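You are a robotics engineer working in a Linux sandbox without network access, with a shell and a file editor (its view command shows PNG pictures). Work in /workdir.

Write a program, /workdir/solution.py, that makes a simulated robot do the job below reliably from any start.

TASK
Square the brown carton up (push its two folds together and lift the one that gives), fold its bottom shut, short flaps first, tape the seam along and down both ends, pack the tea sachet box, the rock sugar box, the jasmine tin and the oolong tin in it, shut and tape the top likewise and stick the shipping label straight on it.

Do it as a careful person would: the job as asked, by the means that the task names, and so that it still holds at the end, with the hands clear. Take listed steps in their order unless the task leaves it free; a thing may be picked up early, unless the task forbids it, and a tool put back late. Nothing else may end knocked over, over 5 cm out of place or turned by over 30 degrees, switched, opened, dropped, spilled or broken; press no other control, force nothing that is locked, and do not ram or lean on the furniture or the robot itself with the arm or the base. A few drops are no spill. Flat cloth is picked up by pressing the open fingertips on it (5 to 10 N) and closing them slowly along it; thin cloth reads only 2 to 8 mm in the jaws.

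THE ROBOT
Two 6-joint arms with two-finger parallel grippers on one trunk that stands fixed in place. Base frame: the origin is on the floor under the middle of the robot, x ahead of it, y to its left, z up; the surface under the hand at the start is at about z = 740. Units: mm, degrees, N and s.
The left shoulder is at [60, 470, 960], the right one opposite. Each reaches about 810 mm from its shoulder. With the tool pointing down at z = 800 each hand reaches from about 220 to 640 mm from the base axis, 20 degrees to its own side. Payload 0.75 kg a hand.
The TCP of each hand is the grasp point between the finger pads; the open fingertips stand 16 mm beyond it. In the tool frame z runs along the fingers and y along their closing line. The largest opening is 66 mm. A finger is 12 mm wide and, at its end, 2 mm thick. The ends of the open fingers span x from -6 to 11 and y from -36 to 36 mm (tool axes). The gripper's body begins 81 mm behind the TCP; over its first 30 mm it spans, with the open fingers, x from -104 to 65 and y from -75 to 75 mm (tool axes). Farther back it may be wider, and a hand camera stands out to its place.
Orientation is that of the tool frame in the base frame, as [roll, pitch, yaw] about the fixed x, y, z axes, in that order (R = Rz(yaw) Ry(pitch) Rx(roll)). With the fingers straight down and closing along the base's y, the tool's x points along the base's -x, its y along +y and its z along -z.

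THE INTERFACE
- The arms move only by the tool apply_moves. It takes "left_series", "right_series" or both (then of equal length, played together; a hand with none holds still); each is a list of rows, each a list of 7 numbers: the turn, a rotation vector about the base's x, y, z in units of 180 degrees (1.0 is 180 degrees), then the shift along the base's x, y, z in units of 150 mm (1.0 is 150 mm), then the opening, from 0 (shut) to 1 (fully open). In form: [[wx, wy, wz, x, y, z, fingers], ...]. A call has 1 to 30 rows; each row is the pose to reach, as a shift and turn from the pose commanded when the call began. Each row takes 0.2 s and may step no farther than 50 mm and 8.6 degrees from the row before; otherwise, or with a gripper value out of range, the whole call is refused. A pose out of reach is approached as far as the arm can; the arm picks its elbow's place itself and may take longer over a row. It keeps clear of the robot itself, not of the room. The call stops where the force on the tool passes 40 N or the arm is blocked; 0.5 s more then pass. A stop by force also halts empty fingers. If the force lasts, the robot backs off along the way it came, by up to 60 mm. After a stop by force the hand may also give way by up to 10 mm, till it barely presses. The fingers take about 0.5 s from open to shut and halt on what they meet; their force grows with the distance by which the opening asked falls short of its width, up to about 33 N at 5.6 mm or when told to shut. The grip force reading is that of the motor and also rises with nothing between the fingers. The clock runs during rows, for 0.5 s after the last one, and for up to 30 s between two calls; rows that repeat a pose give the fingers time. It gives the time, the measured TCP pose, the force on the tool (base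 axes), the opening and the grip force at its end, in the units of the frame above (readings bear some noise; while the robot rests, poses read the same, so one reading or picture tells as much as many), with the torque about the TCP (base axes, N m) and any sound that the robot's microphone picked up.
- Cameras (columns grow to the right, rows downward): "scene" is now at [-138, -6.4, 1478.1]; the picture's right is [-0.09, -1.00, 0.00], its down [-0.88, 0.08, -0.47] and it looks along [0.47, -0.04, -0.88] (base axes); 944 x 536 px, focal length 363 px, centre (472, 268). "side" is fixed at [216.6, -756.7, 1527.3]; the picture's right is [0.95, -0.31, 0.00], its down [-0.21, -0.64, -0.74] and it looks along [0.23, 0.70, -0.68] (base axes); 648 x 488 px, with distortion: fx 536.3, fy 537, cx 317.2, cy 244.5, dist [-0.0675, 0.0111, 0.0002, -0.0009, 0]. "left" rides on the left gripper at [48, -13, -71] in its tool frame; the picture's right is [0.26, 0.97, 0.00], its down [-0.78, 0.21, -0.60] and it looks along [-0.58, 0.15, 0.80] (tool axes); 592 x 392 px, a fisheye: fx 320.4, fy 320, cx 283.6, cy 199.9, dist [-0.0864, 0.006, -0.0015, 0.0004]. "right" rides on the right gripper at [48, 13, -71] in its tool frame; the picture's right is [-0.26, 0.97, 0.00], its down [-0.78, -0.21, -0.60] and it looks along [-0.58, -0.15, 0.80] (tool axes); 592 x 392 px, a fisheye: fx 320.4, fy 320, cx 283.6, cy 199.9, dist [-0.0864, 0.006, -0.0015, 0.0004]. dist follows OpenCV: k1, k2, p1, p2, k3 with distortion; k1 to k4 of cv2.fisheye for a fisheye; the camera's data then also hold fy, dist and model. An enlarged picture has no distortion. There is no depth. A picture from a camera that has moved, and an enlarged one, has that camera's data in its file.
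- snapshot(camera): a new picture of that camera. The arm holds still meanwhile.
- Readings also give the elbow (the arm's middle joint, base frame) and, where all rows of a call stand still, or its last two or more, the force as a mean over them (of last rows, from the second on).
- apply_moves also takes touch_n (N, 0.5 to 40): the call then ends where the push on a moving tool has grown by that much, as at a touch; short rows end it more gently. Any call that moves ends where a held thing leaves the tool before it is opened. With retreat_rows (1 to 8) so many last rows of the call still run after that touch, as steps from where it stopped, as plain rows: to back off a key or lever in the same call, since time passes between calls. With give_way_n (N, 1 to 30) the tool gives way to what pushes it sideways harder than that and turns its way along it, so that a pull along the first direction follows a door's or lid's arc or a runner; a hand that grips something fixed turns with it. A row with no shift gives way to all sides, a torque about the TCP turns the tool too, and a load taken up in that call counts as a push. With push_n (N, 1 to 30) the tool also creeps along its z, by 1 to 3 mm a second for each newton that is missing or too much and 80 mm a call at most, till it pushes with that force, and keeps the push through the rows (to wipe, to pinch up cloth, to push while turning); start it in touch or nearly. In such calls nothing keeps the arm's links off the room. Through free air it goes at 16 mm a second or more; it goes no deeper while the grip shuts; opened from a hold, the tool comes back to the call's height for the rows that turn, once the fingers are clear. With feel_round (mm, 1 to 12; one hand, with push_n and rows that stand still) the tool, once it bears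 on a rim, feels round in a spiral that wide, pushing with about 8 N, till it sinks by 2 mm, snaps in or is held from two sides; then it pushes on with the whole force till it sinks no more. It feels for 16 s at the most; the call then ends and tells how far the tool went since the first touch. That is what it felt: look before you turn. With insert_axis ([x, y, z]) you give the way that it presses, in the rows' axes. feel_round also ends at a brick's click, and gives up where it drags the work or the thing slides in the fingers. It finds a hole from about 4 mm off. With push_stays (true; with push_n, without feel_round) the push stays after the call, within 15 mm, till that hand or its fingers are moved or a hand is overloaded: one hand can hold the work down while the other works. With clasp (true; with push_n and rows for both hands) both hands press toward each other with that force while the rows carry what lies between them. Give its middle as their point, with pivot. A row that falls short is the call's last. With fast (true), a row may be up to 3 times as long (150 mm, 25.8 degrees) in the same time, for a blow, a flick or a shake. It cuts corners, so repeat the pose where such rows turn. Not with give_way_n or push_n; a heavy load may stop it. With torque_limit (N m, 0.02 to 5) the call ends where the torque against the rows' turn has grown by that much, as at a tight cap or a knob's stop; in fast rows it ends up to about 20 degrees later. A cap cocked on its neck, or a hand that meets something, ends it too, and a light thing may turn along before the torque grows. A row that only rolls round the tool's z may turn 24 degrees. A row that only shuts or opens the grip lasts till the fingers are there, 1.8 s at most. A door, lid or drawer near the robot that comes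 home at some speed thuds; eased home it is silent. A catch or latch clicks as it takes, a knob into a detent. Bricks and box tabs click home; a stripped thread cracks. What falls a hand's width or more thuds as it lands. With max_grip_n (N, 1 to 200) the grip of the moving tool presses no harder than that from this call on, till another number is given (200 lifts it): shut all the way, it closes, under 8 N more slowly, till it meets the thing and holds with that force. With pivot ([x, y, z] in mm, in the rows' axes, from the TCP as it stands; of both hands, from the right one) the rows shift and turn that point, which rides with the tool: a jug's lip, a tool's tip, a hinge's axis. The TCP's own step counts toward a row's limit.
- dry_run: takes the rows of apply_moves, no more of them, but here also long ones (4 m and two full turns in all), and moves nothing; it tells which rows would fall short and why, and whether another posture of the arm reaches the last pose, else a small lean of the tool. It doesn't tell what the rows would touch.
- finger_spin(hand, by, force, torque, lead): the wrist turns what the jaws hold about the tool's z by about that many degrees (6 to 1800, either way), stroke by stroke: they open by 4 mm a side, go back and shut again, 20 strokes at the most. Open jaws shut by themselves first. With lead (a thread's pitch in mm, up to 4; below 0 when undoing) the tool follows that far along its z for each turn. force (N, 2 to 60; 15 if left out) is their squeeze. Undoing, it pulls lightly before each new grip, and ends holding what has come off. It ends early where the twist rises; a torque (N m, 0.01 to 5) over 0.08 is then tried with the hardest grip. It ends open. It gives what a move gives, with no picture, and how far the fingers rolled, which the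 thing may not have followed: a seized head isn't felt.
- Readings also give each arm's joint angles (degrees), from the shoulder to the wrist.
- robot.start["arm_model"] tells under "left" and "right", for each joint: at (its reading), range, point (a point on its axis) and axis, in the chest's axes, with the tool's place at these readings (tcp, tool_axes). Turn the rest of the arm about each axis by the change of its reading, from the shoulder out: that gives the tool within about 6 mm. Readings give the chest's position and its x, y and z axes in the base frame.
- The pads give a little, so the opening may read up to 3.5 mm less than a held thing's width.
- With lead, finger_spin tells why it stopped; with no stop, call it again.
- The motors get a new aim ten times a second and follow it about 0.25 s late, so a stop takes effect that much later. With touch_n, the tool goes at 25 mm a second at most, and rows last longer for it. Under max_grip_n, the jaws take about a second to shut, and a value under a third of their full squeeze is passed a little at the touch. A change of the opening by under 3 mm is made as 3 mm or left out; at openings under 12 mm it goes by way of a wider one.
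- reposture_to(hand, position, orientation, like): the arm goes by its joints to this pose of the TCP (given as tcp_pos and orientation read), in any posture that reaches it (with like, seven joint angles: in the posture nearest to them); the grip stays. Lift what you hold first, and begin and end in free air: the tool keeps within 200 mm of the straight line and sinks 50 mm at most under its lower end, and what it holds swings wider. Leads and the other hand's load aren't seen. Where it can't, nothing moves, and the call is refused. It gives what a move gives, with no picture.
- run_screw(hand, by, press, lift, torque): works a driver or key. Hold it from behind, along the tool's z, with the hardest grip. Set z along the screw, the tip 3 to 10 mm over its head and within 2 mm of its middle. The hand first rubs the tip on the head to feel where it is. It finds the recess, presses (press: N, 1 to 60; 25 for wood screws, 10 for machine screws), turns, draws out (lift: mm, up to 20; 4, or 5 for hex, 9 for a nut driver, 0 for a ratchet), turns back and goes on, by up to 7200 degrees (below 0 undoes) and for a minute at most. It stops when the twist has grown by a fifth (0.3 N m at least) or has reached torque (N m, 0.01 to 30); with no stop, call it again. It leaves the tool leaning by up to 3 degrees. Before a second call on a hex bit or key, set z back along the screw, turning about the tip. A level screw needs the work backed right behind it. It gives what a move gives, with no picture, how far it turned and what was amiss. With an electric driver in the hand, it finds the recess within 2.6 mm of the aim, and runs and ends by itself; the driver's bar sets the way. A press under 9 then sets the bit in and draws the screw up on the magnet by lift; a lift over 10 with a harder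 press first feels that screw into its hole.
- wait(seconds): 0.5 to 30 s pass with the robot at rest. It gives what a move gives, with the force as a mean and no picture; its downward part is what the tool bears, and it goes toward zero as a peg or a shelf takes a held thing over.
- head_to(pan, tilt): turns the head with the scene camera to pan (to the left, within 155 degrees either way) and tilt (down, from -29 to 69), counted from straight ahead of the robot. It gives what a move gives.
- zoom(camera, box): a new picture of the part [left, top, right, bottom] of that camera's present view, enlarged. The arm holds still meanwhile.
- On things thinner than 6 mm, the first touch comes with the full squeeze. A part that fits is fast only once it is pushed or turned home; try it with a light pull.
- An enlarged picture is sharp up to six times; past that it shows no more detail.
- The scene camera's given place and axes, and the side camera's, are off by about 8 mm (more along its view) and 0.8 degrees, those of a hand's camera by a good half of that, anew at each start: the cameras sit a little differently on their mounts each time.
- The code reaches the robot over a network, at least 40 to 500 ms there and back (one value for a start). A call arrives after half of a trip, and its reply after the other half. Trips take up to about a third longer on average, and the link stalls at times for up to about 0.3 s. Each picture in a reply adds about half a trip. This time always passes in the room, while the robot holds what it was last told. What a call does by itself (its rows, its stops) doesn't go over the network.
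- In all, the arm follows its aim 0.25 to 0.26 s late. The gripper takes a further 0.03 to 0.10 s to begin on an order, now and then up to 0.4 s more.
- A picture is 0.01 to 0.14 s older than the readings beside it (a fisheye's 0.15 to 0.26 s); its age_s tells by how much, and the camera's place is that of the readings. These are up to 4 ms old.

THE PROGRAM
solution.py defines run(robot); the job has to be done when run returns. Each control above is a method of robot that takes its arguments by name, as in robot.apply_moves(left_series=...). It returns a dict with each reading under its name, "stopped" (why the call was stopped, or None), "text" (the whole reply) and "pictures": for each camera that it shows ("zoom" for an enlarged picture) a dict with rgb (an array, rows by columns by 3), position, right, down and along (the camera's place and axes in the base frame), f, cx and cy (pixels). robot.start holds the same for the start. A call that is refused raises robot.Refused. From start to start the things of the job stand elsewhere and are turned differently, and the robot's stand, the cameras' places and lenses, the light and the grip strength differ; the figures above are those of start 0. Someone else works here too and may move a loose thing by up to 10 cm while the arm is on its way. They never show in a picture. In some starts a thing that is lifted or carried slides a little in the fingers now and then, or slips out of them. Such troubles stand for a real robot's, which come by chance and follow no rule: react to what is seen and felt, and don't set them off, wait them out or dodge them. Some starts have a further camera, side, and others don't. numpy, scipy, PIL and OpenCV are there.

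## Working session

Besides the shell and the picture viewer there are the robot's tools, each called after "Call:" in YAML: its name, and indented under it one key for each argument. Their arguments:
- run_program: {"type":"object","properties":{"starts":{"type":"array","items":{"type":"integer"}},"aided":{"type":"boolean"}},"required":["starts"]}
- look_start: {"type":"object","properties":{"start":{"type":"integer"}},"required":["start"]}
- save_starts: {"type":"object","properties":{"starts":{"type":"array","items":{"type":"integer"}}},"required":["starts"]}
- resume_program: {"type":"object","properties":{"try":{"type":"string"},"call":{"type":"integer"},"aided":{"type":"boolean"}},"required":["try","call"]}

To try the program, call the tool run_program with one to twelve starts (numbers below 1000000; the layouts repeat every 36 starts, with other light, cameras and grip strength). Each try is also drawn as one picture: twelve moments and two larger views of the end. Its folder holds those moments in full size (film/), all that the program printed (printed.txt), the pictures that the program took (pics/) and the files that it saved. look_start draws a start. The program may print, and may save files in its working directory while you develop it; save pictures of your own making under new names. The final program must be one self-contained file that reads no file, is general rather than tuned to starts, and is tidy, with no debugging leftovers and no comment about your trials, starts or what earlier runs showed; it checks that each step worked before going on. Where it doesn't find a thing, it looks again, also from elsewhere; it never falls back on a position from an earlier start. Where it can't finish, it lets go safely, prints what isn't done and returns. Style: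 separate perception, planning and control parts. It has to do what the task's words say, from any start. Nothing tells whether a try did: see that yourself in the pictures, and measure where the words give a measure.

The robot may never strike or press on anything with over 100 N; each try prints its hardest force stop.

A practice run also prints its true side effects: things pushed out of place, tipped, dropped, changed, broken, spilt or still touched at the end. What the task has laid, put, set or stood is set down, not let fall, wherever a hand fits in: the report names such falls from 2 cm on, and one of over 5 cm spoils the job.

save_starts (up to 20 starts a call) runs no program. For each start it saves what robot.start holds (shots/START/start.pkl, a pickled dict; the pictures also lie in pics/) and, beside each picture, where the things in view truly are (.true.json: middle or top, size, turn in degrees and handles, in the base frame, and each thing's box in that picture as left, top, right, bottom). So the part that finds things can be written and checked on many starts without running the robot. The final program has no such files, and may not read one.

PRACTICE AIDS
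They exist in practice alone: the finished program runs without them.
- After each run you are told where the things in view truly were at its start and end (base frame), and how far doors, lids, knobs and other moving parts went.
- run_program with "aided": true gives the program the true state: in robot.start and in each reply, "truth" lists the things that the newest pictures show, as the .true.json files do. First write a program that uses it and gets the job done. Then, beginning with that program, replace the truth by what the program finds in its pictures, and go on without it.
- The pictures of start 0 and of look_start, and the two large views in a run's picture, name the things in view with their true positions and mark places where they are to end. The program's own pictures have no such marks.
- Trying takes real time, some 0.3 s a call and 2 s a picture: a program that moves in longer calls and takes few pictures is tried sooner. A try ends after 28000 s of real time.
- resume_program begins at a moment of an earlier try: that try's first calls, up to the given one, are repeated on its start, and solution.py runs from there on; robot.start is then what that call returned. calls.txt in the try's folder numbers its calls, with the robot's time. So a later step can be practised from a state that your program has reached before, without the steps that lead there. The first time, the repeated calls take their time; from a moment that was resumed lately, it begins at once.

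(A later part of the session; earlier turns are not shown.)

```bash
cd /workdir; cat src/g_ways.py
```

```text
# ======================================================================================
# Planning: the hands' goals for each handling
# ======================================================================================

def reaching(point, R, opening, force=NO_FORCE, part=TIP):
    """The goal that brings a part of the tool to the point."""
    return Goal(point - R @ part, R, opening, force, part)


def leaning(out, lean):
    """The axes of a hand that points down, with its camera toward out, and that leans that way."""
    return frame(-Z * cos(lean) - out * sin(lean), out)


def raised(goal, by):
    return goal._replace(p=goal.p + Z * by)


def backed(goal, by):
    return goal._replace(p=goal.p - goal.R[:, 2] * by)


def holding(thing, held, opening=0):
    """The goal at which a thing that is held like this, in the tool's axes, has the given pose."""
    R = thing.R @ held.R.T
    return Goal(thing.p - R @ held.p, R, opening)


def in_tool(goal, thing):
    return Pose(goal.p, goal.R).inverse().place(thing)


def for_both(goal_of):
    """Turns a function that gives one hand's goal into one that gives the pair of goals."""
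    return lambda *values, **named: {hand: goal_of(hand, *values, **named) for hand in HANDS}


def shifts(start, end, count=8, pivot=0):
    """The carton at the stations of a move to the end's place and heading; it turns about a point pivot to its left."""
    first, last = (vec(carton.x, carton.y, 0) + toward(carton.yaw + 90) * pivot for carton in (start, end))
    stations = []
    for share in np.linspace(0, 1, count + 1):
        yaw = start.yaw + wrap(end.yaw - start.yaw) * share
        x, y, _ = first + (last - first) * share - toward(yaw + 90) * pivot
        stations.append(start._replace(x=x, y=y, yaw=yaw))
    return stations


def stands_at(carton, place, within):
    return max(np.hypot(carton.x - place.x, carton.y - place.y), 3 * abs(wrap(carton.yaw - place.yaw))) < within


def places(carton, xs, ys, yaws):
    """The carton at all these places and headings, the nearest to the first ones first."""
    found = sorted(itertools.product(xs, ys, yaws), key=lambda v: np.linalg.norm((vec(*v) - (xs[0], ys[0], yaws[0])) * (1, 1, 3)))
    return [carton._replace(x=x, y=y, yaw=yaw) for x, y, yaw in found]


def safe_places(world, carton, spots):
    """Those of the places that are well on the table, or else the ones that are most so."""
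    found = places(carton, *spots)
    least = min(max(map(world.footing, found)) - 5, 0)
    return [place for place in found if world.footing(place) >= least]


# ---- The goods

def height_of(good):
    return np.ptp(good.corners()[:, 2])


def grasps(good, leans):
    """How one of the goods lies in the tool when it is taken from above, for each lean."""
    if good.round and abs(good.R[2, 2]) > 0.9:
        lines = [toward(angle) for angle in (0, 90, 45, 135, 22, 112, 67, 157)]
    else:
        lines = [axis for axis, half in zip(good.R.T, good.half) if abs(axis[2]) < 0.1 and half < 30]
    tip = good.p + Z * (height_of(good) / 2 - 20)
    return [in_tool(reaching(tip, leaning(np.cross(line, Z) * sign, lean), 0), good)
            for lean in leans for line in lines for sign in (1, -1)]


def width_in(held):
    return 2 * held.half[0] if held.round and abs(held.R[1, 2]) < 0.5 else 2 * np.abs(held.R[1]) @ held.half


def picking(hand, good, held):
    grasp = holding(good, held, FULL_OPENING)
    return Way(hand, [raised(grasp, 62), grasp])


def carrying(hand, good, held, target):
    start, end = holding(good, held, FULL_OPENING), holding(target, held, FULL_OPENING)
    return Way(hand, [raised(start, 62), start, raised(start, 62), raised(end, 62), end])


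def left_reach(good):
    return np.linalg.norm(flat(good.p - shoulder(LEFT)))


def is_stowed(good, crowding, slack=0):
    """Whether one of the goods is handy for the left hand, and no farther than crowding in the way of the work."""
    x, y, z = good.corners().T + vec(crowding, crowding, 0)[:, None] + vec(slack, slack, 0)[:, None]
    return (z.max() < TABLE + 60 and z.min() < TABLE + 4 and y.min() > 195 and not ((x < 415) & (y < 350)).any()
            and x.min() - crowding > 215 and 200 - slack < left_reach(good) < 555 + slack)


def settings(world, name, xs, ys, best):
    """One of the goods lying flat at these places, those nearest to the best one first."""
    good = world[name]
    attitude = good.R if height_of(good) < 60 else np.eye(3)
    for x, y in sorted(itertools.product(xs, ys), key=lambda spot: np.linalg.norm(vec(*spot) - best)):
        for turn in sorted(range(-150, 181, 30), key=abs):
            yield resting(GOODS[name], attitude, x, y, turn, world.floor(vec(x, y, TABLE)))


def has_room(world, name, target, gap=30):
    corners, others = target.corners(), world.blocks(name)
    return (min(map(world.inland, corners[::2])) > 22 and stacked(others).distance(corners).min() > gap
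            and target.distance(np.vstack([part.corners() for part in others])).min() > gap
            and len({world.floor(corner) for corner in corners[::2]}) == 1)


def removals(world, name, crowding):
    """The hands, grasps and places with which one of the goods can be stowed, or else handed over to the left."""
    good, blocks = world[name], world.blocks(name)
    helds = grasps(good, (6, -6, 16, -16, 26, -26, 36, -36) if height_of(good) < 60 else (45, -45))
    slots = filter(lambda target: is_stowed(target, crowding),
                   settings(world, name, range(260, 620, 15), range(165, 620, 15), (420, 400)))
    handy = filter(lambda target: left_reach(target) < 545,
                   settings(world, name, range(275, 440, 25), range(-20, 90, 25), (375, 30)))
    for hand, targets in ((LEFT, slots), (RIGHT, handy)):
        usable = list(itertools.islice((held for held in helds if rate(picking(hand, good, held), blocks)[0] > 0.5), 6))
        if usable:
            for target in itertools.islice((target for target in targets if has_room(world, name, target)), 150):
                yield from ((hand, held, target) for held in usable if holding(target, held).R[2, 2] < -0.6)
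            return


def dragging(hand, points, lean):
    """Fingertips that come down on the first of the points and pass the others; the hand leans toward its shoulder."""
    goals = [reaching(point, leaning(unit(flat(shoulder(hand) - point)), lean), 20, part=HEEL) for point in points]
    return Way(hand, [raised(goals[0], 50), *goals])


def pulling(good, shift, lean):
    spot = good.p - unit(shift) * 11 + Z * height_of(good) / 2
    return dragging(LEFT, np.linspace(spot, spot + shift, 4), lean)


def pulls(world, name):
    """The shifts and leans with which the left hand can draw one of the goods nearer that lies too far out."""
    good = world[name]
    if left_reach(good) < 555:
        return
    for length, swerve in itertools.product((max(left_reach(good) - 555, 40), 60, 35), (0, 20, -20, 40, -40, 55, -55)):
        shift = rot(Z, swerve) @ unit(flat(shoulder(LEFT) - good.p)) * length / cos(swerve)
        if all(has_room(world, name, good._replace(p=good.p + shift * share), 12) for share in (0.25, 0.5, 0.75, 1)):
            yield from ((shift, lean) for lean in (30, 40, 50))


# Where each of the goods is set in (along, across), the side of the hand's camera, the hand's lean,
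# and how far along it is then shoved, as the hand only fits into the middle of the carton.
Berth = namedtuple('Berth', 'along across side lean shoved')
BERTHS = {TEA: Berth(-26, 0, -1, 6, -48), SUGAR: Berth(26, 0, -1, 6, 53),
          JASMINE: Berth(-5, -31, -1, -6, 0), OOLONG: Berth(5, 31, 1, -6, 0)}


def setting_in(box, held, berth):
    R = leaning(box.across * berth.side, berth.lean)
    good = Pose(np.zeros(3), R).place(held)
    goal = Goal(at_height(box.at(berth.along, berth.across), FLOOR + height_of(good) / 2 + 2) - good.p, R, 0)
    return [goal._replace(p=box.at(28, 25, 120)), raised(goal, 115), raised(goal, 50), goal]


def shoving(box, end):
    """Closed fingers go down behind one of the goods, lean as they push it toward an end, and come out."""
    way = np.sign(end)
    stations = (-20, 60, 0), (-20, 22, 0), (0, 20, 15), (abs(end), 20, 22), (abs(end) - 12, 24, 16), (0, 62, 0), (0, 112, 0)
    return [reaching(at_height(box.at(along * way), FLOOR + up),
                     frame(box.along * way * tan(lean) + box.across * tan(8) - Z, -box.across), 6)
            for along, up, lean in stations]


# ---- The lying carton

def rim_of(tube):
    """Small balls round the flat carton."""
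    sides = [(x, z) for x in np.linspace(-185, 185, 9) for z in np.linspace(-125, 125, 7) if abs(x) > 180 or abs(z) > 120]
    return vec(*[(*tube.pose().at(x, 0, z), 4) for x, z in sides])


def rim_gap(tube, blocks):
    return stacked(blocks).distance(rim_of(tube)[:, :3]).min()


def carried(goal, balls):
    """Balls in the axes of the tool at this goal."""
    return np.column_stack([(balls[:, :3] - goal.p) @ goal.R, balls[:, 3]])


def drags(world, place):
    """Ever shorter parts of the flat carton's way to the place: where it gets to, and the ways of both hands."""
    tube, blocks = world[CARTON], world.blocks()
    spots = [vec(x, BOARD, z) for x in (-150, -105, -50, 0, 50, 105, 150) for z in (-100, -50, 0, 50, 100)]
    for count in (13, 9, 6, 4):
        stations = shifts(tube, place, 12, -75)[:count]
        middles, ways = vec(*[station.pose().p for station in stations]), []
        for hand in HANDS:
            paths = [vec(*[station.pose().at(*spot) for station in stations]) for spot in spots]
            paths = [path for path in paths
                     if ((path - middles)[:, 1] * OUTWARD[hand]).min() > 95 and min(map(world.inland, path)) > 5]
            paths.sort(key=lambda path: np.linalg.norm(path.mean(axis=0) - vec(360, 120 * OUTWARD[hand] - 40, TABLE)))
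            options = (dragging(hand, path, lean) for lean in (22, 35, 8) for path in paths[:8])
            ways += itertools.islice((way for way in options if rate(way, blocks)[0] > 0.6), 1)
        if len(ways) == 2 and min(rim_gap(station, blocks) for station in stations) > min(rim_gap(tube, blocks), 0) - 8:
            yield stations[-1], ways


def at_fold(hand, tube, point, force=NO_FORCE, lean=18, part=TOE):
    return reaching(point, leaning(tube.left * OUTWARD[hand], lean), 6.6, force, part)


def left_lean(opened):
    """The left hand leans away as the wall beside it rises."""
    return np.interp(opened, (32, 45, 58, 70), (18, 22, 34, 42))


@for_both
def beside_folds(hand, tube, gap, up):
    lean = left_lean(tube.opened) if hand == LEFT else 18
    return at_fold(hand, tube, tube.folds()[hand] + tube.left * OUTWARD[hand] * gap + Z * up, lean=lean)


def on_arc(tube, hinge, angle, force=NO_FORCE, up=0):
    """The right hand at the fold that rises round the hinge."""
    return at_fold(RIGHT, tube, hinge + 150 * (Z * sin(angle) - tube.left * cos(angle)) + Z * up, force)


def raising_fold(tube, foot, hinge, angle):
    """The left hand backs its fold at the foot while the right one pushes the other fold up."""
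    push, lean = np.interp(angle, (16, 24, 32, 45, 80), (26, 20, 13, 10, 6)), left_lean(angle)
    way = unit(tube.left * (220 + 150 * cos(angle)) - Z * 150 * sin(angle))
    heel = foot + tube.left * 12 * cos(lean) - Z * 1.7
    return {LEFT: at_fold(LEFT, tube, heel, -tube.left * push * (way @ tube.left) - Z, lean, HEEL),
            RIGHT: on_arc(tube, hinge, angle, way * push)}


def squaring_ways(tube):
    """All that the arms have to reach, once the carton lies here, till it stands."""
    hinge, opened = tube.at(-110, 10), tube._replace(opened=86)
    left, right = each_hand(beside_folds(tube, 14, 60), beside_folds(tube, 0, 4))
    return [left, right._replace(goals=right.goals + [on_arc(tube, hinge, angle) for angle in (45, 90, 120, 142)]),
            Way(RIGHT, right.goals[1:], carried(right.goals[1], rim_of(tube))),
            *standing_ways(opened, Box(290, 0, 90))]


@for_both
def pinching_ends(hand, pose, opening, back=0, up=0):
    """The fingers round a bottom short flap of the carton that has this pose."""
    R = pose.R @ frame(Z * cos(44) - Y * sin(44), -Y)
    return Goal(pose.at(110 * OUTWARD[hand], 20, -103 - back) + Z * up, R, opening)


def standing_up(tube, box):
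    """The carton's poses from lying to standing on its top flaps."""
    start, end = tube.pose(), Pose(vec(box.x, box.y, TABLE + 125), frame(-Z, box.along))
    turn = turn_of(end.R @ start.R.T)
    return [start, *[Pose(at_height(start.p + (end.p - start.p) * f, TABLE + 12 + 78 * cos(90 * f) + 125 * sin(90 * f)),
                          turned_by(turn * f) @ start.R) for f in np.linspace(0, 1, 11)], end]


def standing_ways(tube, box):
    poses = standing_up(tube, box)
    return each_hand(pinching_ends(poses[0], 50, 68, 110), pinching_ends(poses[0], 50, 68, 8),
                     *[pinching_ends(pose, 0) for pose in poses], pinching_ends(poses[-1], 40, up=48))


# ---- The standing carton

def pinching_flap(flap, way, lean, box, opening, back=0):
    """The fingers round an upright flap."""
    crease, side = box.creases()[flap]
    return Goal(crease + 53 * rot(side, box.flaps[flap]) @ Z + Z * back, leaning(side * way, lean), opening)


def steadying(box, opening, back=0):
    """The right hand round the corner of the splayed near flap."""
    crease, point = box.on_long_flap(RIGHT, 0, 0, along=-85), box.on_long_flap(RIGHT, box.near, 54, along=-85)
    return backed(Goal(point, frame(unit(crease - point) * cos(35) + box.along * sin(35), box.along), opening), back)


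BY_BOTH_ENDS = {LEFT: partial(pinching_flap, 0, -1, 0), RIGHT: partial(pinching_flap, 1, 1, 16)}


def flap_grips(box):
    """The hands that may lead the open carton, each with its grip. Held by both short flaps, it stays square."""
    if box.near < -25:
        return [{RIGHT: steadying}]
    upright = np.abs(box.flaps) < 25
    return [BY_BOTH_ENDS] * all(upright[:2]) + [{HANDS[flap % 2]: partial(pinching_flap, flap, way, 0)}
                                               for flap in (1, 0, 3, 2) for way in (1, -1) if upright[flap]]


def leading_ways(start, end, grips):
    """From over the flaps to their grip, along with the carton, and away. Two hands lift it, one lets it slide."""
    lift = 11 if len(grips) > 1 else 3
    return [Way(hand, [grip(start, 40, 75), grip(start, 40), *[raised(grip(box, 0), lift) for box in shifts(start, end)],
                       grip(end, 0), grip(end, 30, 65)]) for hand, grip in grips.items()]


@for_both
def at_short_flap(hand, box, inward, up, lean=8):
    """Closed fingertips inward of a short flap's crease and above it; the hands lean away from each other."""
    out = box.along * OUTWARD[hand]
    z = box.across * tan(25) - out * tan(lean) - Z
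    return reaching(box.at(0, 28, up - 6) + out * (111 - inward), frame(z, np.cross(box.along, z)), 6)


# The stations of the fingers that fold the short flaps: from outside, and as deep as the goods or the walls allow.
SHORT_START = (-45, 120), (-35, 55)
SHORT_FOLD = (0, 55), (25, 50), (42, 30), (42, 5), (40, -16)
SHORT_OVERBEND = (32, -25, 6), (22, -36, 1), (10, -39, -4)
SHORT_LEAVE = (38, -14), (40, 40), (25, 120)


def short_flap_ways(box):
    deep = SHORT_OVERBEND if box.rim == ON_FLAPS else ()
    return each_hand(*[at_short_flap(box, *station) for station in (*SHORT_START, *SHORT_FOLD, *deep, *SHORT_LEAVE)])


def at_long_flap(hand, box, angle, off=4, force=0, lean=38, skew=0, reach=58, along=0):
    """Closed fingertips off a long flap that is folded in by angle."""
    inward = rot(Z, skew) @ box.across * -OUTWARD[hand]
    return reaching(box.on_long_flap(hand, angle, reach, off, along), frame(inward * sin(lean) - Z * cos(lean), box.along),
                    6, -Z * force)


@for_both
def at_long_flaps(hand, box, angle, off=4, reach=58):
    return at_long_flap(hand, box, angle, off, skew=18 * (hand == LEFT), reach=reach)


LEAVING_FLAP = (70, 4), (45, 8), (20, 20), (20, 60)  # angle and distance of a finger that lets a long flap spring back
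RAIL = vec(17, 0, -73)


def long_flap_ways(box):
    return each_hand(at_long_flaps(box, 0, 40, reach=110), at_long_flaps(box, 0, 25), at_long_flaps(box, 45), at_long_flaps(box, 100))


def railing(box, up, force=0, back=0):
    """The rail of the right hand lies along the seam, where it holds both short flaps down."""
    lean = np.interp(up, (15, 110), (57, 76))
    R = frame(box.across * sin(lean) - Z * cos(lean), -Z)
    return backed(reaching(box.at(0, -19, up - 2), R, 6, -Z * force, RAIL), back)


def far_flap(box, angle, off=4, force=0):
    return at_long_flap(LEFT, box, angle, off - 2, force, lean=50)


def near_flap(box, angle, off=4, force=0):
    return at_long_flap(RIGHT, box, angle, off - 2, force, lean=42, skew=28)


def shutting_ways(box):
    return [Way(LEFT, [raised(far_flap(box, box.far, 45), 80), far_flap(box, box.far, 32), far_flap(box, 0), far_flap(box, 90)]),
            Way(RIGHT, [railing(box, 120), railing(box, 15), railing(box, 3), railing(box, 50, back=35), railing(box, 80, back=110)]),
            Way(RIGHT, [raised(near_flap(box, box.near, 50), 60), near_flap(box, box.near, 35), near_flap(box, 0), near_flap(box, 90)])]


@for_both
def splaying(hand, box, out, up):
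    side = box.across * OUTWARD[hand]
    return reaching(box.at(15 * OUTWARD[hand], 0, up - 2) + side * out, frame(-Z, -side), FULL_OPENING, part=TOE)


def splaying_ways(box):
    return each_hand(splaying(box, 60, 115), splaying(box, 60, 55),
                     *[splaying(box, 75 + 55 * sin(angle), 55 * cos(angle)) for angle in (35, 60, 80, 100)],
                     splaying(box, 122, 10), splaying(box, 100, 50), splaying(box, 95, 110))


def packing_ways(box):
    tin = in_tool(Goal(Z * 17, DOWN), resting(GOODS[JASMINE], np.eye(3), 0, 0, 0, -21))
    return [Way(RIGHT, [steadying(box, 50, 76), steadying(box, 0)]),
            *[Way(LEFT, setting_in(box, tin, berth)) for berth in BERTHS.values()]]


PRESSING_FLAPS = (45, FULL_OPENING, 0), (32, 64, 5), (15, 56, 12), (0, 52, 12)


def astride(box, up, opening=FULL_OPENING, force=0):
    """The left hand with a finger on each long flap."""
    return reaching(box.at(75, 0, up), leaning(box.along, 15), opening, -Z * force)


@for_both
def clasping(hand, box, gap=0, force=0, up=0):
    """Hands that point down and hold the shut carton between its ends."""
    out = box.along * OUTWARD[hand]
    return reaching(box.at(0, 0, up - 32) + out * (113.5 + gap), rot(box.along, -22) @ leaning(out, 12), 52, -out * force, TOE)


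def sliding_ways(start, end):
    return each_hand(clasping(start, 14, up=70), *map(clasping, shifts(start, end)), clasping(end, 30, up=70))


@for_both
def flipping(hand, box, angle, gap=0, force=0, up=0):
    """Level hands, rolled by angle, that hold the carton between its ends."""
    out = box.along * OUTWARD[hand]
    return reaching(at_height(box.at(), TABLE + 90 + up) + out * (113.5 + gap), frame(-out, rot(box.along, angle) @ Z),
                    60, -out * force)


def turning_over(start, end, force):
    return [flipping(box, angle, 0, force, 15 + 75 * min(1, 2 * cos(angle)))
            for box, angle in zip(shifts(start, end, 18), np.linspace(90, -90, 19))]


def flipping_ways(start, end):
    return each_hand(flipping(start, 90, 60, up=150), flipping(start, 90, 25), *turning_over(start, end, 0),
                     flipping(end, -90, 25), flipping(end, -90, 60, up=150))


# ---- The tape gun

GUN_GRASP = Pose(vec(-54, -17.8, -4), frame(-Z, X))  # the tool in the gun's axes
GUN_HELD = GUN_GRASP.inverse()


def at_handle(gun, lean, opening):
    return Goal(gun.at(*GUN_GRASP.p), rot(gun.R[:, 0], lean) @ gun.R @ GUN_GRASP.R, opening)


def raising(gun, held, lean, spin, drag):
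    """Goals that raise the gun from lying to hanging, while its nose bears it and is dragged back."""
    ahead = gun.R[:, 0]
    start, bearing = rot(ahead, lean) @ gun.R, rot(Z, spin) @ ahead
    turn = turn_of(frame(np.cross(bearing, Z), bearing * cos(80) - Z * sin(80)) @ start.T)
    goals = []
    for share in np.linspace(0, 1, 11):
        R = turned_by(turn * share) @ start
        tilt = np.degrees(np.arccos(R[2, 2]))
        nose = gun.at(*GUN_NOSE) - ahead * drag * share + Z * (12 * sin(tilt) + 2 * max(0, tilt - 66))
        goals.append(holding(Pose(nose - R @ GUN_NOSE, R), held))
    return goals + [raised(goals[-1], 60)]


def fetching(gun, lean, spin):
    grasp = at_handle(gun, lean, 50)
    return Way(RIGHT, [raised(backed(grasp, 50), 60), backed(grasp, 50), grasp, *raising(gun, GUN_HELD, lean, spin, 100)[1:]],
               bend=-1)


def eased(held, share):
    """The gun thought of as having turned in the hand by only this share; its roller stays where it is."""
    R = turned_by(turn_of(held.R @ GUN_HELD.R.T) * share) @ GUN_HELD.R
    return Pose(held.at(*GUN_ROLLER) - R @ GUN_ROLLER, R)


def gun_balls(held):
    return cover(placed(held, GUN_PARTS))


def rolling(box, held, along, up, angle):
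    """The gun's roller in the seam's plane; angle is that of its handle over the way that it runs."""
    R = frame(-box.across, -box.along * cos(angle) - Z * sin(angle)) @ held.R.T
    return reaching(box.at(along, 0, up), R, 0, part=held.at(*GUN_ROLLER))


# The stations of the tape's run, as rolling takes them.
AT_END = 125.5
SLANTS = 150, 142, 134, 125  # at the first end; the flatter the gun lies, the less it twists in the grip
ABOVE_END = -170, 80, 110
FIRST_HALF = [(along, 12, 90) for along in (-95, -83, -62, -40)]
SECOND_HALF = *[(along, 12, 70) for along in (-15, 15, 50, 80)], (100, 12, 65)
OFF_EDGE = (116, 19, 50), (134, 12, 35), (137, -4, 22), (135, -20, 22)
CUTS = [(AT_END, -44, angle) for angle in (34, 42, 48, 54, 60)]
AFTER_END = (150, -55, 50), (170, 60, 65), (100, 120, 70)


def before_end(slant):
    return (-150, -48, slant), (-135, -52, slant)


def up_end(slant):
    return [(-AT_END, up, slant) for up in (-52, -43, -31, -19)]


def top_of_end(slant, sunk):
    """The deeper the hand seems to have sunk into the end, the more the gun has twisted, and the lower the roller is."""
    return -AT_END, 0.9 * max(sunk - 2, 0) - 10, slant


def over_edge(slant):
    return (-128, 12, (slant + 118) / 2), (-118, 23, 108), (-95, 22, 90)


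def down_end(box):
    """On a low carton, the handle has to rise as the roller goes down, to clear the robot's stand."""
    return [(AT_END, up, np.interp(box.rim + up, (780, 826, 860), (36, 22, 14))) for up in (-16, -26, -37, -48)]


def beside_tape(box, up, force=0):
    """The left hand holds the carton down by its far flap."""
    return at_long_flap(LEFT, box, 90, up + 2, force, reach=22, along=-10)


def from_edge(box):
    return *FIRST_HALF, *SECOND_HALF, *OFF_EDGE, *down_end(box), CUTS[-2], *AFTER_END[:2]


def taping_ways(box, slant, held=GUN_HELD):
    stations = ABOVE_END, *before_end(slant), (-AT_END, -5, slant), *over_edge(slant), *from_edge(box)
    return [Way(RIGHT, [rolling(box, held, *station) for station in stations], gun_balls(held), -1),
            Way(LEFT, [astride(box, 110), astride(box, 0), astride(box, 45), beside_tape(box, 50), beside_tape(box, 0)])]


# What a work place should have room for, best with the tape gun at a flat slant.
TAPING_WISHES = [partial(taping_ways, slant=slant) for slant in SLANTS[1:]]
BOTTOM_WISHES = [lambda box, taping=taping: taping(box) + short_flap_ways(box) + long_flap_ways(box)
                 for taping in TAPING_WISHES]
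TOP_WISHES = [lambda box, taping=taping: taping(box) + shutting_ways(box) + short_flap_ways(box)
              for taping in (*TAPING_WISHES, lambda box: [])]


def viewing_end(box, pitch, turn, roll):
    """The right hand's camera looks at the end that is turned away from the head."""
    way = rot(Z, turn) @ box.along * cos(pitch) - Z * sin(pitch)
    return reaching(box.at(-LONG / 2, 0, -25), frame(way, rot(way, roll) @ Z), FULL_OPENING, part=vec(-45, 0, 130))


# ---- The label

LABEL_ACROSS = -36  # the label's place beside the seam
LAYING = (-21, 75), (-21, 56), (-27, 42), (-33, 28), (-38, 14), (-40, 6)  # the fingertips, along and up
LEAVING_LABEL = (-55, 8), (-75, 12), (-130, 60)
DABS = (-25, 0), (-48, 22), (-48, -22), (0, -22), (45, -22), (45, 22), (0, 22)
LABEL_GRIPS = [(roll, skew) for skew in (-35, -50, -20, -62, 0, 20) for roll in (1, -1)]


def at_label(point, ahead, grip, opening):
    """The fingers round the end of a label that points ahead; the grip tells the hand's roll and how it is swung."""
    roll, skew = grip
    return reaching(point, frame(ahead * cos(28) - Z * sin(28), np.cross(Z, ahead) * roll) @ rot(Y, skew * roll), opening)


def at_feeder(feeder, grip, inward, up, opening):
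    """The fingertips inward of the label's free end and above it."""
    return at_label(feeder.at(inward - LABEL_HALF[0], 0, LABEL_HEIGHT + up), feeder.R[:, 0], grip, opening)


def laying(box, grip, along, up, opening=0):
    return at_label(box.at(along, LABEL_ACROSS, up), box.along, grip, opening)


def peeling_way(feeder, grip):
    return Way(RIGHT, [at_feeder(feeder, grip, *station, 30) for station in ((-40, 60), (-25, 3), (17, -3), (0, 60), (-20, 130))])


def laying_way(box, grip):
    return Way(RIGHT, [laying(box, grip, *station) for station in ((-21, 130), *LAYING, *LEAVING_LABEL)])


def label_on(box, along=-40, up=0, sag=0):
    """The label on the carton, or over it and sagging from fingertips at that station."""
    ahead = box.along * cos(sag) - Z * sin(sag)
    return Block(box.at(along, LABEL_ACROSS, up) + ahead * 41, frame(np.cross(box.across, ahead), ahead), LABEL_HALF, 'white')


def offset_against(box, wanted, found):
    """Where the carton has to be thought of, so that a label that is held askew comes to lie as wanted."""
    turn = wrap(heading(wanted.R[:, 1]) - heading(found.R[:, 1]))
    x, y, _ = wanted.p + rot(Z, turn) @ (box.at() - found.p)
    return box._replace(x=x, y=y, yaw=box.yaw + turn)


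def dabbing(box, along, across, up, force=0):
    return reaching(box.at(along, LABEL_ACROSS + across, up), frame(-box.along * sin(20) - Z * cos(20), box.across),
                    14, -Z * force)


def dabbing_way(box):
    return Way(LEFT, [dabbing(box, 40, 0, 100), dabbing(box, 40, 0, 0), dabbing(box, -50, 0, 0)])
```

```bash
cd /workdir; cat src/h_crew.py; cat src/b_control.py
```

```text
# ======================================================================================
# The job: finding things and getting to them
# ======================================================================================

SURVEY = vec((10, -25, 130, 0, 35, -15), (65, -20, 130, -15, 30, -5), (30, -5, 115, -30, 30, -100),
             (60, 5, 80, -55, 75, -110), (70, 10, 125, -80, 50, 120), (55, 22, 105, -90, 45, 125),
             (45, 0, 105, 30, 25, 125), (20, -15, 120, 85, 35, 125))
TABLE_PARTS = (vec(450, 300, 760), 230), (vec(480, -430, 760), 230), (vec(370, -40, 760), 220)
UNSEEN = {'table things': block((150, -700, 700), (800, 700, 830)), LEAFLET: block((520, -400, 700), (900, 400, 1010))}


class Crew:
    """The arms and the cameras, with what is known of the things on the table."""

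    def __init__(self, robot):
        self.motion = Motion(robot)
        self.sight = Sight(self.motion)
        self.world = World(UNSEEN)
        self.loads = {}  # for each hand that is at work, the balls of what it carries

    def free_hands(self):
        return [hand for hand in HANDS if hand not in self.loads]

    def space(self, hand):
        other = self.motion[OTHER[hand]]
        return Space(hand, [TABLE_TOP, *self.world.blocks()],
                     arm_balls(other.hand, other.q, other.opening, self.loads.get(other.hand, NO_BALLS)),
                     self.loads.get(hand, NO_BALLS))

    def travel(self, hand, q):
        arm = self.motion[hand]
        if np.abs(arm.plan_q - q).max() > 0.5:
            self.motion.follow(hand, self.space(hand).route(arm.plan_q, q, arm.goal.opening), 0.6 if hand in self.loads else 1)

    def park(self, *hands):
        for hand in hands or self.free_hands():
            self.travel(hand, PARKED)

    def begin(self, ways, *without):
        """Brings each hand to the start of its first way, in a posture from which it can follow that."""
        firsts = {way.hand: way for way in ways[::-1]}
        for hand, way in sorted(firsts.items()):
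            q = rate(way, self.world.blocks(*without))[1]
            if q is None:
                raise Unreachable(f'there is no room for the {hand} arm')
            self.travel(hand, q)
            self.motion.go(hand, way.goals[0])
        return list(firsts)

    def calibrate(self):
        """Looks at the table from many sides, and learns from that how the joints and cameras truly sit."""
        calibration = self.sight.calibration
        self.motion.call('head_to', pan=0, tilt=52)
        self.park()
        calibration.add(self.sight.shot())
        for part in ((vec(680, 0, 850), 200), *TABLE_PARTS):
            calibration.add(self.sight.enlarged(*part))
        for postures in (SURVEY, SURVEY + vec(-6, -5, 4, 10, 6, 20)):
            for hand in HANDS:
                for q in postures:
                    self.travel(hand, q)
                    calibration.add(self.sight.shot(hand))
                self.park(hand)
            if calibration.solve() < 2:
                break
        else:
            raise Trouble('the cameras could not be calibrated')
        for hand in HANDS:
            self.motion[hand].calibrate(calibration.offsets(hand))
        self.sight.balance()

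    def survey(self):
        self.calibrate()
        self.world.table = find_table(self.sight.picture(self.sight.overview))
        self.world[LEAFLET] = find_leaflet(self.sight.calibration.cloud()) or UNSEEN[LEAFLET]
        unseen = self.world.pop('table things')
        missed = self.take_stock(GUN, FEEDER, CARTON, *GOODS)
        self.world['table things'] = unseen
        for name in missed:
            self.locate(name)
        del self.world['table things']

    def wide_pictures(self):
        return [self.sight.picture(self.sight.enlarged(*part)) for part in TABLE_PARTS]

    def take_stock(self, *names):
        """Looks where these things are now. Returns the names of those that weren't seen."""
        self.park()
        pictures = self.wide_pictures()
        return [name for name in names if not self.note(name, pictures)]

    def note(self, name, pictures, loose=0.1):
        found = self.world.seek(name, pictures, loose)
        if found is not None:
            self.world[name] = found
        return found is not None

    def close_pictures(self, name, hands=()):
        corners = self.world.corners(name)
        return self.sight.pictures(corners.mean(axis=0), np.ptp(corners, axis=0).max() / 2 + 60, hands)

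    def looks_for(self, name, hands):
        """Pictures of where a thing was, then of the whole table, then from the hands at other places."""
        if name in self.world:
            yield self.close_pictures(name, hands)
        self.park()
        wide = self.wide_pictures()
        yield wide
        for hand in self.free_hands():
            for q in SURVEY[::2]:
                if self.space(hand).clearance(q, FULL_OPENING) > MARGIN:
                    self.travel(hand, q)
                    yield [self.sight.picture(self.sight.shot(hand)), *wide]
            self.park(hand)

    def locate(self, name, hands=(), loose=0.1):
        if not any(self.note(name, pictures, loose) for pictures in self.looks_for(name, hands)):
            raise Trouble(f'the {name} is not to be found')
        return self.world[name]

    def inspect(self, *guesses, loose=5):
        """Takes the free hands away and looks at the carton, which may be in the state of any of the guesses."""
        self.world[CARTON] = guesses[0] if guesses else self.world[CARTON]
        self.park()
        if len(guesses) > 1:
            pictures = self.close_pictures(CARTON)
            found = [World({**self.world, CARTON: guess}, self.world.table).seek(CARTON, pictures, loose)
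                     for guess in guesses]
            self.world[CARTON] = max(filter(None, found), default=guesses[0],
                                     key=lambda carton: merit(agreement(carton.blocks(), pictures)))
        return self.locate(CARTON, loose=loose)

    def approach(self, name, options, ways_for, *without):
        """Brings the hands to the start of the best option's ways, and makes sure that the thing is still there."""
        for _ in range(3):
            option = choose(options(), ways_for, self.world.blocks(name, *without))
            hands = self.begin(ways_for(option), name, *without)
            before = self.world.corners(name)
            self.locate(name, hands)
            if np.abs(self.world.corners(name) - before).max() < 20 and all(
                    np.linalg.norm(self.motion[way.hand].goal.p - way.goals[0].p) < 40 for way in ways_for(option)[:len(hands)]):
                return option
        raise Trouble(f'the {name} does not stay in its place')

    def back_off(self, hand):
        """Takes a hand away from what it touches, by the freest of a few short ways. One without a load opens first."""
        arm = self.motion[hand]
        arm.stay()
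        ways = [-arm.R[:, 2], Z - arm.R[:, 2], Z]
        if hand in self.loads:
            ways.reverse()
        else:
            self.motion.grip(hand, min(arm.opening + 14, FULL_OPENING), max_grip_n=200)
        space = self.space(hand)
        ends = [arm.goal._replace(p=arm.goal.p + unit(way) * reach) for reach in (90, 45) for way in ways]
        ends = [(goal, arm.plan(self.motion.cut({hand: [goal]}, 28, 5)[hand])[-1][1])
                for goal in ends if self.motion.reaches({hand: [goal]})]
        if ends:
            self.motion.go(hand, max(ends, key=lambda end: min(space.clearance(end[1], arm.opening), MARGIN))[0], step=12)


# ======================================================================================
# Control
# ======================================================================================

FRICTION_LAG = np.array([0.18, 0.22, 0.13, 0.18, 0.25, 0.23])  # degrees that an unloaded joint trails by
STIFFNESS = np.array([2.7, 2.6, 3.0, 1.27, 1.3, 0.6])         # N m per degree
JOINT_ROWS = np.array([0.3, 0.3, 0.25, 0.12, 0.17, 0.15])      # rows that a free move takes for each degree
STRAIGHT_WRIST = 14                                            # with less bend, a pose hardly fixes the posture
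NO_FORCE = np.zeros(3)

# A tool pose, the opening in mm, and a force for the tool to exert at a point given in its own axes.
Goal = namedtuple('Goal', 'p R opening force point', defaults=(None, NO_FORCE, TIP))


class Unreachable(Trouble):
    """An arm has no posture or no free way for a goal."""


class Stopped(Trouble):
    """The robot ended a move early."""


def joint_lead(hand, q, play, force, point):
    """How far the joints' aim must lead q to make up for friction and sag and to exert the force."""
    points, axes, p, R = arm_chain(hand, q)
    out = np.cross(axes[1], Z)
    upper, fore = (points[2] - points[1]) @ out / 300, (points[3] - points[2]) @ out / 300
    droop = axes @ np.cross(R[:, 2], -Z)
    sag = vec(0, upper + 0.7 * fore + 0.15 * droop[1], 0.45 * fore + 0.1 * droop[2], 0.45 * droop[3],
              0.25 * droop[4], 0)
    torque = np.sum(axes * np.cross(p + R @ point - points, force), axis=1) / 1000
    flex = torque / STIFFNESS
    return (FRICTION_LAG + 0.72 * np.abs(sag - 0.3 * flex)) * play - 1.05 * sag + flex


def between(a, b, share):
    R = turned_by(turn_of(b.R @ a.R.T) * share) @ a.R
    mix = [u + (v - u) * share for u, v in ((a.p, b.p), (a.opening, b.opening), (a.force, b.force))]
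    return Goal(mix[0], R, mix[1], mix[2], b.point)


def cut(last, ways, step, turn):
    """Cuts the hands' ways, which are played together and follow on from their last goals, into short steps."""
    fine = {hand: [] for hand in ways}
    for goals in zip(*ways.values()):
        goals = {hand: goal if goal.opening is not None else goal._replace(opening=last[hand].opening)
                 for hand, goal in zip(ways, goals)}
        count = max(max(np.linalg.norm(goal.p - last[hand].p) / step,
                        np.linalg.norm(turn_of(goal.R @ last[hand].R.T)) / turn,
                        np.linalg.norm(goal.force - last[hand].force) / 5, 1) for hand, goal in goals.items())
        count = int(np.ceil(count - 1e-6))
        for hand, goal in goals.items():
            fine[hand] += [between(last[hand], goal, (k + 1) / count) for k in range(count)]
        last = goals
    return fine


class Arm:
    """What is wanted of one arm, what it was told, and what it reads."""

    def __init__(self, hand, reply):
        self.hand = hand
        self.offsets = np.zeros(6)
        self.read(reply)
        self.goal = Goal(self.p, self.R, self.opening)
        self.trim = np.zeros(3), np.eye(3)
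        self.plan_q, self.play = self.q, np.zeros(6)
        self.sent = self.aim(self.goal, self.q, self.play)

    def read(self, reply):
        self.told = (vec(*reply[self.hand + '_tcp_pos']),
                     Rotation.from_euler('xyz', reply[self.hand + '_orientation'], degrees=True).as_matrix())
        rough = np.delete(reply[self.hand + '_joint angles'], 2)
        exact = next_posture(self.hand, *self.told, rough, jump=3)
        self.q = (rough if exact is None else exact) + self.offsets
        self.p, self.R = arm_chain(self.hand, self.q)[2:]
        self.force = vec(*reply[self.hand + '_contact_force'])
        self.opening = float(reply[self.hand + '_gripper_width'])

    def calibrate(self, offsets):
        """From now on, poses are those that the arm truly has if its joints are that far beyond their readings."""
        change, self.offsets = offsets - self.offsets, offsets.copy()
        self.q, self.plan_q = self.q + change, self.plan_q + change
        self.p, self.R = arm_chain(self.hand, self.q)[2:]
        p, R = arm_chain(self.hand, self.plan_q)[2:]
        self.goal = self.goal._replace(p=p, R=R)

    def at(self, point):
        return self.p + self.R @ point

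    def goal_at(self, q):
        return Goal(*arm_chain(self.hand, q)[2:], self.goal.opening)

    def miss(self, point=TIP):
        """From where a point of the tool is to where it is wanted."""
        return self.goal.p + self.goal.R @ point - self.at(point)

    def aim(self, goal, q, play):
        p, R = arm_chain(self.hand, q - self.offsets + joint_lead(self.hand, q, play, goal.force, goal.point))[2:]
        return p + self.trim[0], R @ self.trim[1]

    def plan(self, goals):
        """For each goal of a finely cut way: the goal, its posture, the joints' play and the pose to ask for."""
        q, play, rows = self.plan_q, self.play, []
        for goal in goals:
            new = next_posture(self.hand, goal.p, goal.R, q)
            if new is None:
                raise Unreachable(f'the {self.hand} arm cannot reach {np.round(goal.p)}')
            q, play = new, np.clip(play + (new - q) / 0.1, -1, 1)
            rows.append((goal, q, play, self.aim(goal, q, play)))
        return rows

    def learn(self):
        """In free air, what the tool misses its goal by is added to all further aims."""
        self.trim = self.trim[0] + self.goal.p - self.p, self.trim[1] @ self.R.T @ self.goal.R
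        self.plan_q = self.q

    def steer(self, by):
        self.trim = self.trim[0] + by, self.trim[1]

    def stay(self):
        """Takes the place where the tool stands for its goal."""
        self.goal = self.goal._replace(p=self.p, R=self.R, force=NO_FORCE)
        self.plan_q = self.q


class Motion:
    """Moves the arms along straight ways, making up for their soft joints."""

    def __init__(self, robot):
        self.robot = robot
        self.arms = {hand: Arm(hand, robot.start) for hand in HANDS}
        self.sounds = []

    def __getitem__(self, hand):
        return self.arms[hand]

    def call(self, name, **arguments):
        try:
            reply = getattr(self.robot, name)(**arguments)
        except self.robot.Refused as refusal:
            raise Unreachable(f'the robot refused a call: {refusal}') from refusal
        for line in reply['text'].splitlines():
            if line.startswith('heard:'):
                self.sounds += line[len('heard:'):].replace(',', ' ').split()
        if 'left_tcp_pos' in reply:
            for arm in self.arms.values():
                arm.read(reply)
        return reply

    def rest(self, seconds):
        self.call('wait', seconds=seconds)

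    def cut(self, ways, step, turn):
        """The ways in short steps, shorter still where the wrist's joints turn fast."""
        ahead = list(zip(*cut({hand: self[hand].goal for hand in ways}, ways, step, turn).values()))
        done, now = [[self[hand].goal for hand in ways]], [self[hand].plan_q for hand in ways]
        while ahead:
            then = [next_posture(hand, goal.p, goal.R, q, jump=16) for hand, goal, q in zip(ways, ahead[0], now)]
            stuck = [k for k, q in enumerate(then) if q is None]
            if not stuck:
                done.append(ahead.pop(0))
                now = then
                continue
            a, b = done[-1][stuck[0]], ahead[0][stuck[0]]
            if np.linalg.norm(b.p - a.p) / 4 + np.linalg.norm(turn_of(b.R @ a.R.T)) < 0.3:
                raise Unreachable(f'the {list(ways)[stuck[0]]} arm cannot reach {np.round(b.p)}')
            ahead.insert(0, [between(u, v, 0.5) for u, v in zip(done[-1], ahead[0])])
        return dict(zip(ways, zip(*done[1:])))

    def reaches(self, ways):
        try:
            for hand, goals in self.cut(ways, 28, 5.5).items():
                self[hand].plan(goals)
        except Unreachable:
            return False
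        return True

    def move(self, ways, step=28, turn=5.5, free=True, **options):
        """Plays the hands' lists of goals; free says that they end in free air, where a miss can be learned from."""
        plans = {hand: self[hand].plan(goals) for hand, goals in self.cut(ways, step, turn).items()}
        count = len(next(iter(plans.values())))
        for first in range(0, count, 24):
            part = {hand: rows[first:first + 24] for hand, rows in plans.items()}
            reply = self.call('apply_moves', **self.series(part), **options)
            for hand, rows in part.items():
                arm = self[hand]
                arm.goal, arm.plan_q, arm.play, arm.sent = rows[-1]
            if reply['stopped']:
                if 'now the measured one' in reply['stopped']:
                    for arm in self.arms.values():
                        arm.stay()
                        arm.sent = arm.told
                raise Stopped(reply['stopped'])
        if free:
            for hand in ways:
                self[hand].learn()

    def series(self, part):
        """The rows for apply_moves; an overlong step is halved for all hands."""
        rows = {}
        for hand, plan in part.items():
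            p0, R0 = self[hand].sent
            rows[hand] = np.array([[0] * 6 + [self[hand].goal.opening]]
                                  + [[*turn_of(R @ R0.T), *(p - p0), goal.opening] for goal, _, _, (p, R) in plan])
        steps = np.max([np.maximum(np.linalg.norm(np.diff(r[:, :3], axis=0), axis=1) / 8.3,
                                   np.linalg.norm(np.diff(r[:, 3:6], axis=0), axis=1) / 48) for r in rows.values()], 0)
        times = np.concatenate([k + np.arange(1, int(s) + 2) / (int(s) + 1) for k, s in enumerate(steps)])
        scale = [180] * 3 + [150] * 3 + [FULL_OPENING]
        series = {}
        for hand, r in rows.items():
            r = np.column_stack([np.interp(times, np.arange(len(r)), column) for column in r.T]) / scale
            r[:, 6] = np.clip(r[:, 6], 0, 1)
            series[hand + '_series'] = r.tolist()
        return series

    def follow(self, hand, path, pace=1.0):
        """Moves a hand through these postures, joint by joint."""
        arm, goals = self[hand], []
        for start, end in zip(path, path[1:]):
            count = int(np.abs(end - start) @ JOINT_ROWS / pace) + 1
            steps = list(np.linspace(start, end, count + 1)[1:])
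            if start[4] * end[4] < 0:
                goals += [arm.goal_at(q) for q in steps if q[4] * np.sign(start[4]) > STRAIGHT_WRIST]
                if goals:
                    self.move({hand: goals}, 48, 8, free=False)
                goals, steps = [], [q for q in steps[:-1] if q[4] * np.sign(end[4]) > STRAIGHT_WRIST] + [end]
                self.reposture(hand, steps[0])
            goals += [arm.goal_at(q) for q in steps]
        self.move({hand: goals}, 48, 8)

    def reposture(self, hand, q):
        """Brings an arm into a posture by its joints, as is needed to pass the straight wrist."""
        arm = self[hand]
        arm.trim, arm.play = (np.zeros(3), np.eye(3)), np.zeros(6)
        p, R = arm.aim(arm.goal_at(q), q, arm.play)
        self.call('reposture_to', hand=hand, position=p.tolist(), like=np.insert(q - arm.offsets, 2, 0).tolist(),
                  orientation=Rotation.from_matrix(R).as_euler('xyz', degrees=True).tolist())
        arm.goal, arm.plan_q, arm.sent = arm.goal_at(q), q, (p, R)

    def go(self, hand, *goals, **options):
        self.move({hand: list(goals)}, **options)

    def together(self, *pairs, **options):
        """Moves both hands through pairs of goals."""
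        self.move({hand: [pair[hand] for pair in pairs] for hand in HANDS}, **options)

    def shifted(self, hand, by, **changes):
        goal = self[hand].goal
        return goal._replace(p=goal.p + by, **changes)

    def shift(self, hand, by, **options):
        self.go(hand, self.shifted(hand, by), **options)

    def settle(self, *hands, within=1.2):
        """Brings hands in free air closer to their goals."""
        for _ in range(2):
            off = [hand for hand in hands if np.linalg.norm(self[hand].miss()) > within]
            if off:
                self.move({hand: [self[hand].goal] for hand in off})

    def grip(self, hand, opening, **options):
        self.go(hand, *[self[hand].goal._replace(opening=opening)] * 2, free=False, **options)

    def feel(self, hand, direction, reach, lag=2.5, step=3.0, point=TIP):
        """Goes on in short steps till the tool is held back by lag. Says whether it was."""
        start = self[hand].miss(point) @ direction
        for _ in range(int(np.ceil(reach / step))):
            self.shift(hand, direction * step, free=False)
            if self[hand].miss(point) @ direction - max(min(start, 1.0), -1.0) > lag:
                return True
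        return False
```

```bash
cd /workdir; grep -n "def flaps_sought" -B32 -A32 src/e_seek.py; cat tmp/ed.py; cat tmp/fl2.py
```

```text
84-
85-
86-def find_tube(pictures, guess, spots, screens, loose):
87-    """The lying carton; loose is how uncertain its opening is."""
88-    if guess is None:
89-        starts = [(*start, FLAT) for start in around(spots, vec(0, -75, 0))]
90-    else:
91-        openings = [guess.opened] if loose < 12 else [FLAT, 20, 45, 65, 85]
92-        starts = [(*place, guess.yaw, opened) for opened in openings
93-                  for place in [guess[:2]] + [(spot + guess.left * 75 * cos(opened))[:2] for spot in spots]]
94-    found = from_guess(lambda values: Tube(*values).blocks(), guess, starts, (*FREE, loose), pictures, screens, 40)
95-    if found is not None and found.values[3] < 12:
96-        found = fit(lambda values: Tube(*values, FLAT).blocks(), found.values[:3], FREE, pictures, (12, 6, 4, 3), screens)
97-    return Tube(*[*found.values, FLAT][:4]) if sound(found, 400) else None
98-
99-
100-def flap_evidence(box, side, pictures, screens):
101-    """How well the outline of one flap matches the pictures."""
102-    blocks, total = box.blocks(), 0
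103-    for picture in pictures:
104-        line = outline(blocks, picture.view.position, screens, only=4 + side)
105-        if line is not None and len(line.part):
106-            _, clear, in_view = edges_near(line, blocks, picture, 4)
107-            total += np.sum((clear - 0.45) * in_view * (line.own[:, 0] > -0.8))
108-    return total
109-
110-
111-def find_box(pictures, guess, spots, screens, loose):
112-    """The standing carton, near the guess or at one of the spots; loose is how uncertain each flap is."""
113-    def shape(values):
114-        return Box(*values, guess.rim).blocks()
115-
116:    def flaps_sought(box):
117-        for side in np.flatnonzero(loose > 12):
118-            options = [box._replace(**{box._fields[3 + side]: angle}) for angle in range(-77, 120, 7)]
119-            box = max(options, key=lambda option: flap_evidence(option, side, pictures, screens)
120-                      - min(((option.flaps[side] - guess.flaps[side]) / loose[side]) ** 2, 7))
121-        return box
122-
123-    loose = np.broadcast_to(vec(*np.atleast_1d(loose)), 4)
124-    shear = 5 if guess.rim == ON_FLAPS and min(guess.left, guess.right) < 45 else 1.5
125-    starts = [(*spot[:2], guess.yaw + turn, *guess[3:-1]) for spot in spots for turn in range(-60, 61, 30)]
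126-    found = from_guess(shape, guess[:-1], starts, (*FREE, *np.minimum(loose, 12), shear), pictures, screens)
127-    if loose.max() > 12:
128-        box = flaps_sought(Box(*found.values, guess.rim))
129-        found = fit(shape, box[:-1], (*FREE, *np.minimum(loose, 8), shear), pictures, (12, 8, 5, 4, 3), screens)
130-    return Box(*found.values, guess.rim) if sound(found, 350) else None
131-
132-
133-def find_gun_in_hand(pictures, tool, guess, screens):
134-    """The gun's pose in the axes of the tool that holds it."""
135-    def held(values):
136-        turn = turned_by(values[3:])
137-        return Pose(turn @ guess.p + values[:3], turn @ guess.R)
138-
139-    found = max((fit(lambda values: placed(tool.place(held(values)), GUN_PARTS), (0, 0, 0, 0, swing, 0),
140-                     (8, 1, 8, 4, 9, 2), pictures, (24, 16, 10, 6, 4, 3), screens) for swing in (0, -12, 12)), key=merit)
141-    return held(found.values) if sound(found, 200) else None
142-
143-
144-def find_label(pictures, guess, loose):
145-    """The label near its guessed pose; loose is how uncertain its sag is."""
146-    def shape(values):
147-        x, y, turn, sag = values
148-        end, swing = guess.p - guess.R[:, 0] * LABEL_HALF[0], rot(Z, turn) @ rot(guess.R[:, 1], sag)
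def sub(f, a, b, n=1):
    import glob
    f = glob.glob('/workdir/src/' + f + '*')[0]
    s = open(f).read(); assert s.count(a) >= 1, (f, a); assert n == 0 or s.count(a) == n, (f, a, s.count(a)); open(f, 'w').write(s.replace(a, b))
__name__ = 'x'
exec(open('tmp/fl.py').read())
import sys
for start in map(int, sys.argv[1].split(',')):
    J = ck(99, start)[0]
    cks = sorted(int(f.split('ck')[-1][:-4]) for f in glob.glob('runs/099_start%d/ck*.pkl' % start))
    for l in open('runs/099_start%d/log.txt' % start):
        m = re.match(r'\s+\[(\d+)\] see carton \(([-\d,]+)\) \S+ n1 (.*)', l)
        if not m: continue
        v = [float(x) for x in m.group(2).split(',')]
        if len(v) < 9 or 'BBF' in l and 'BTF' in l: continue
        n = int(m.group(1)); box = Box(*v)
        W = ck(99, start, min([c for c in cks if c >= n] or [cks[-1]]))[0].world
        p = [pic(J, 99, start, n)]
        for loose in ((1, 1, 20, 20),) if min(box.flaps[2:]) > 30 else (15,):
            r = find_box(p, box, [], W.blocks(CARTON), loose)
            if r is None or np.abs(r.flaps - box.flaps).max() > 12: print(start, n, iv(box[2:]), '->', r and iv(r.flaps), re.sub(r'err\S+ y\S+', '', m.group(3))[:40])
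```

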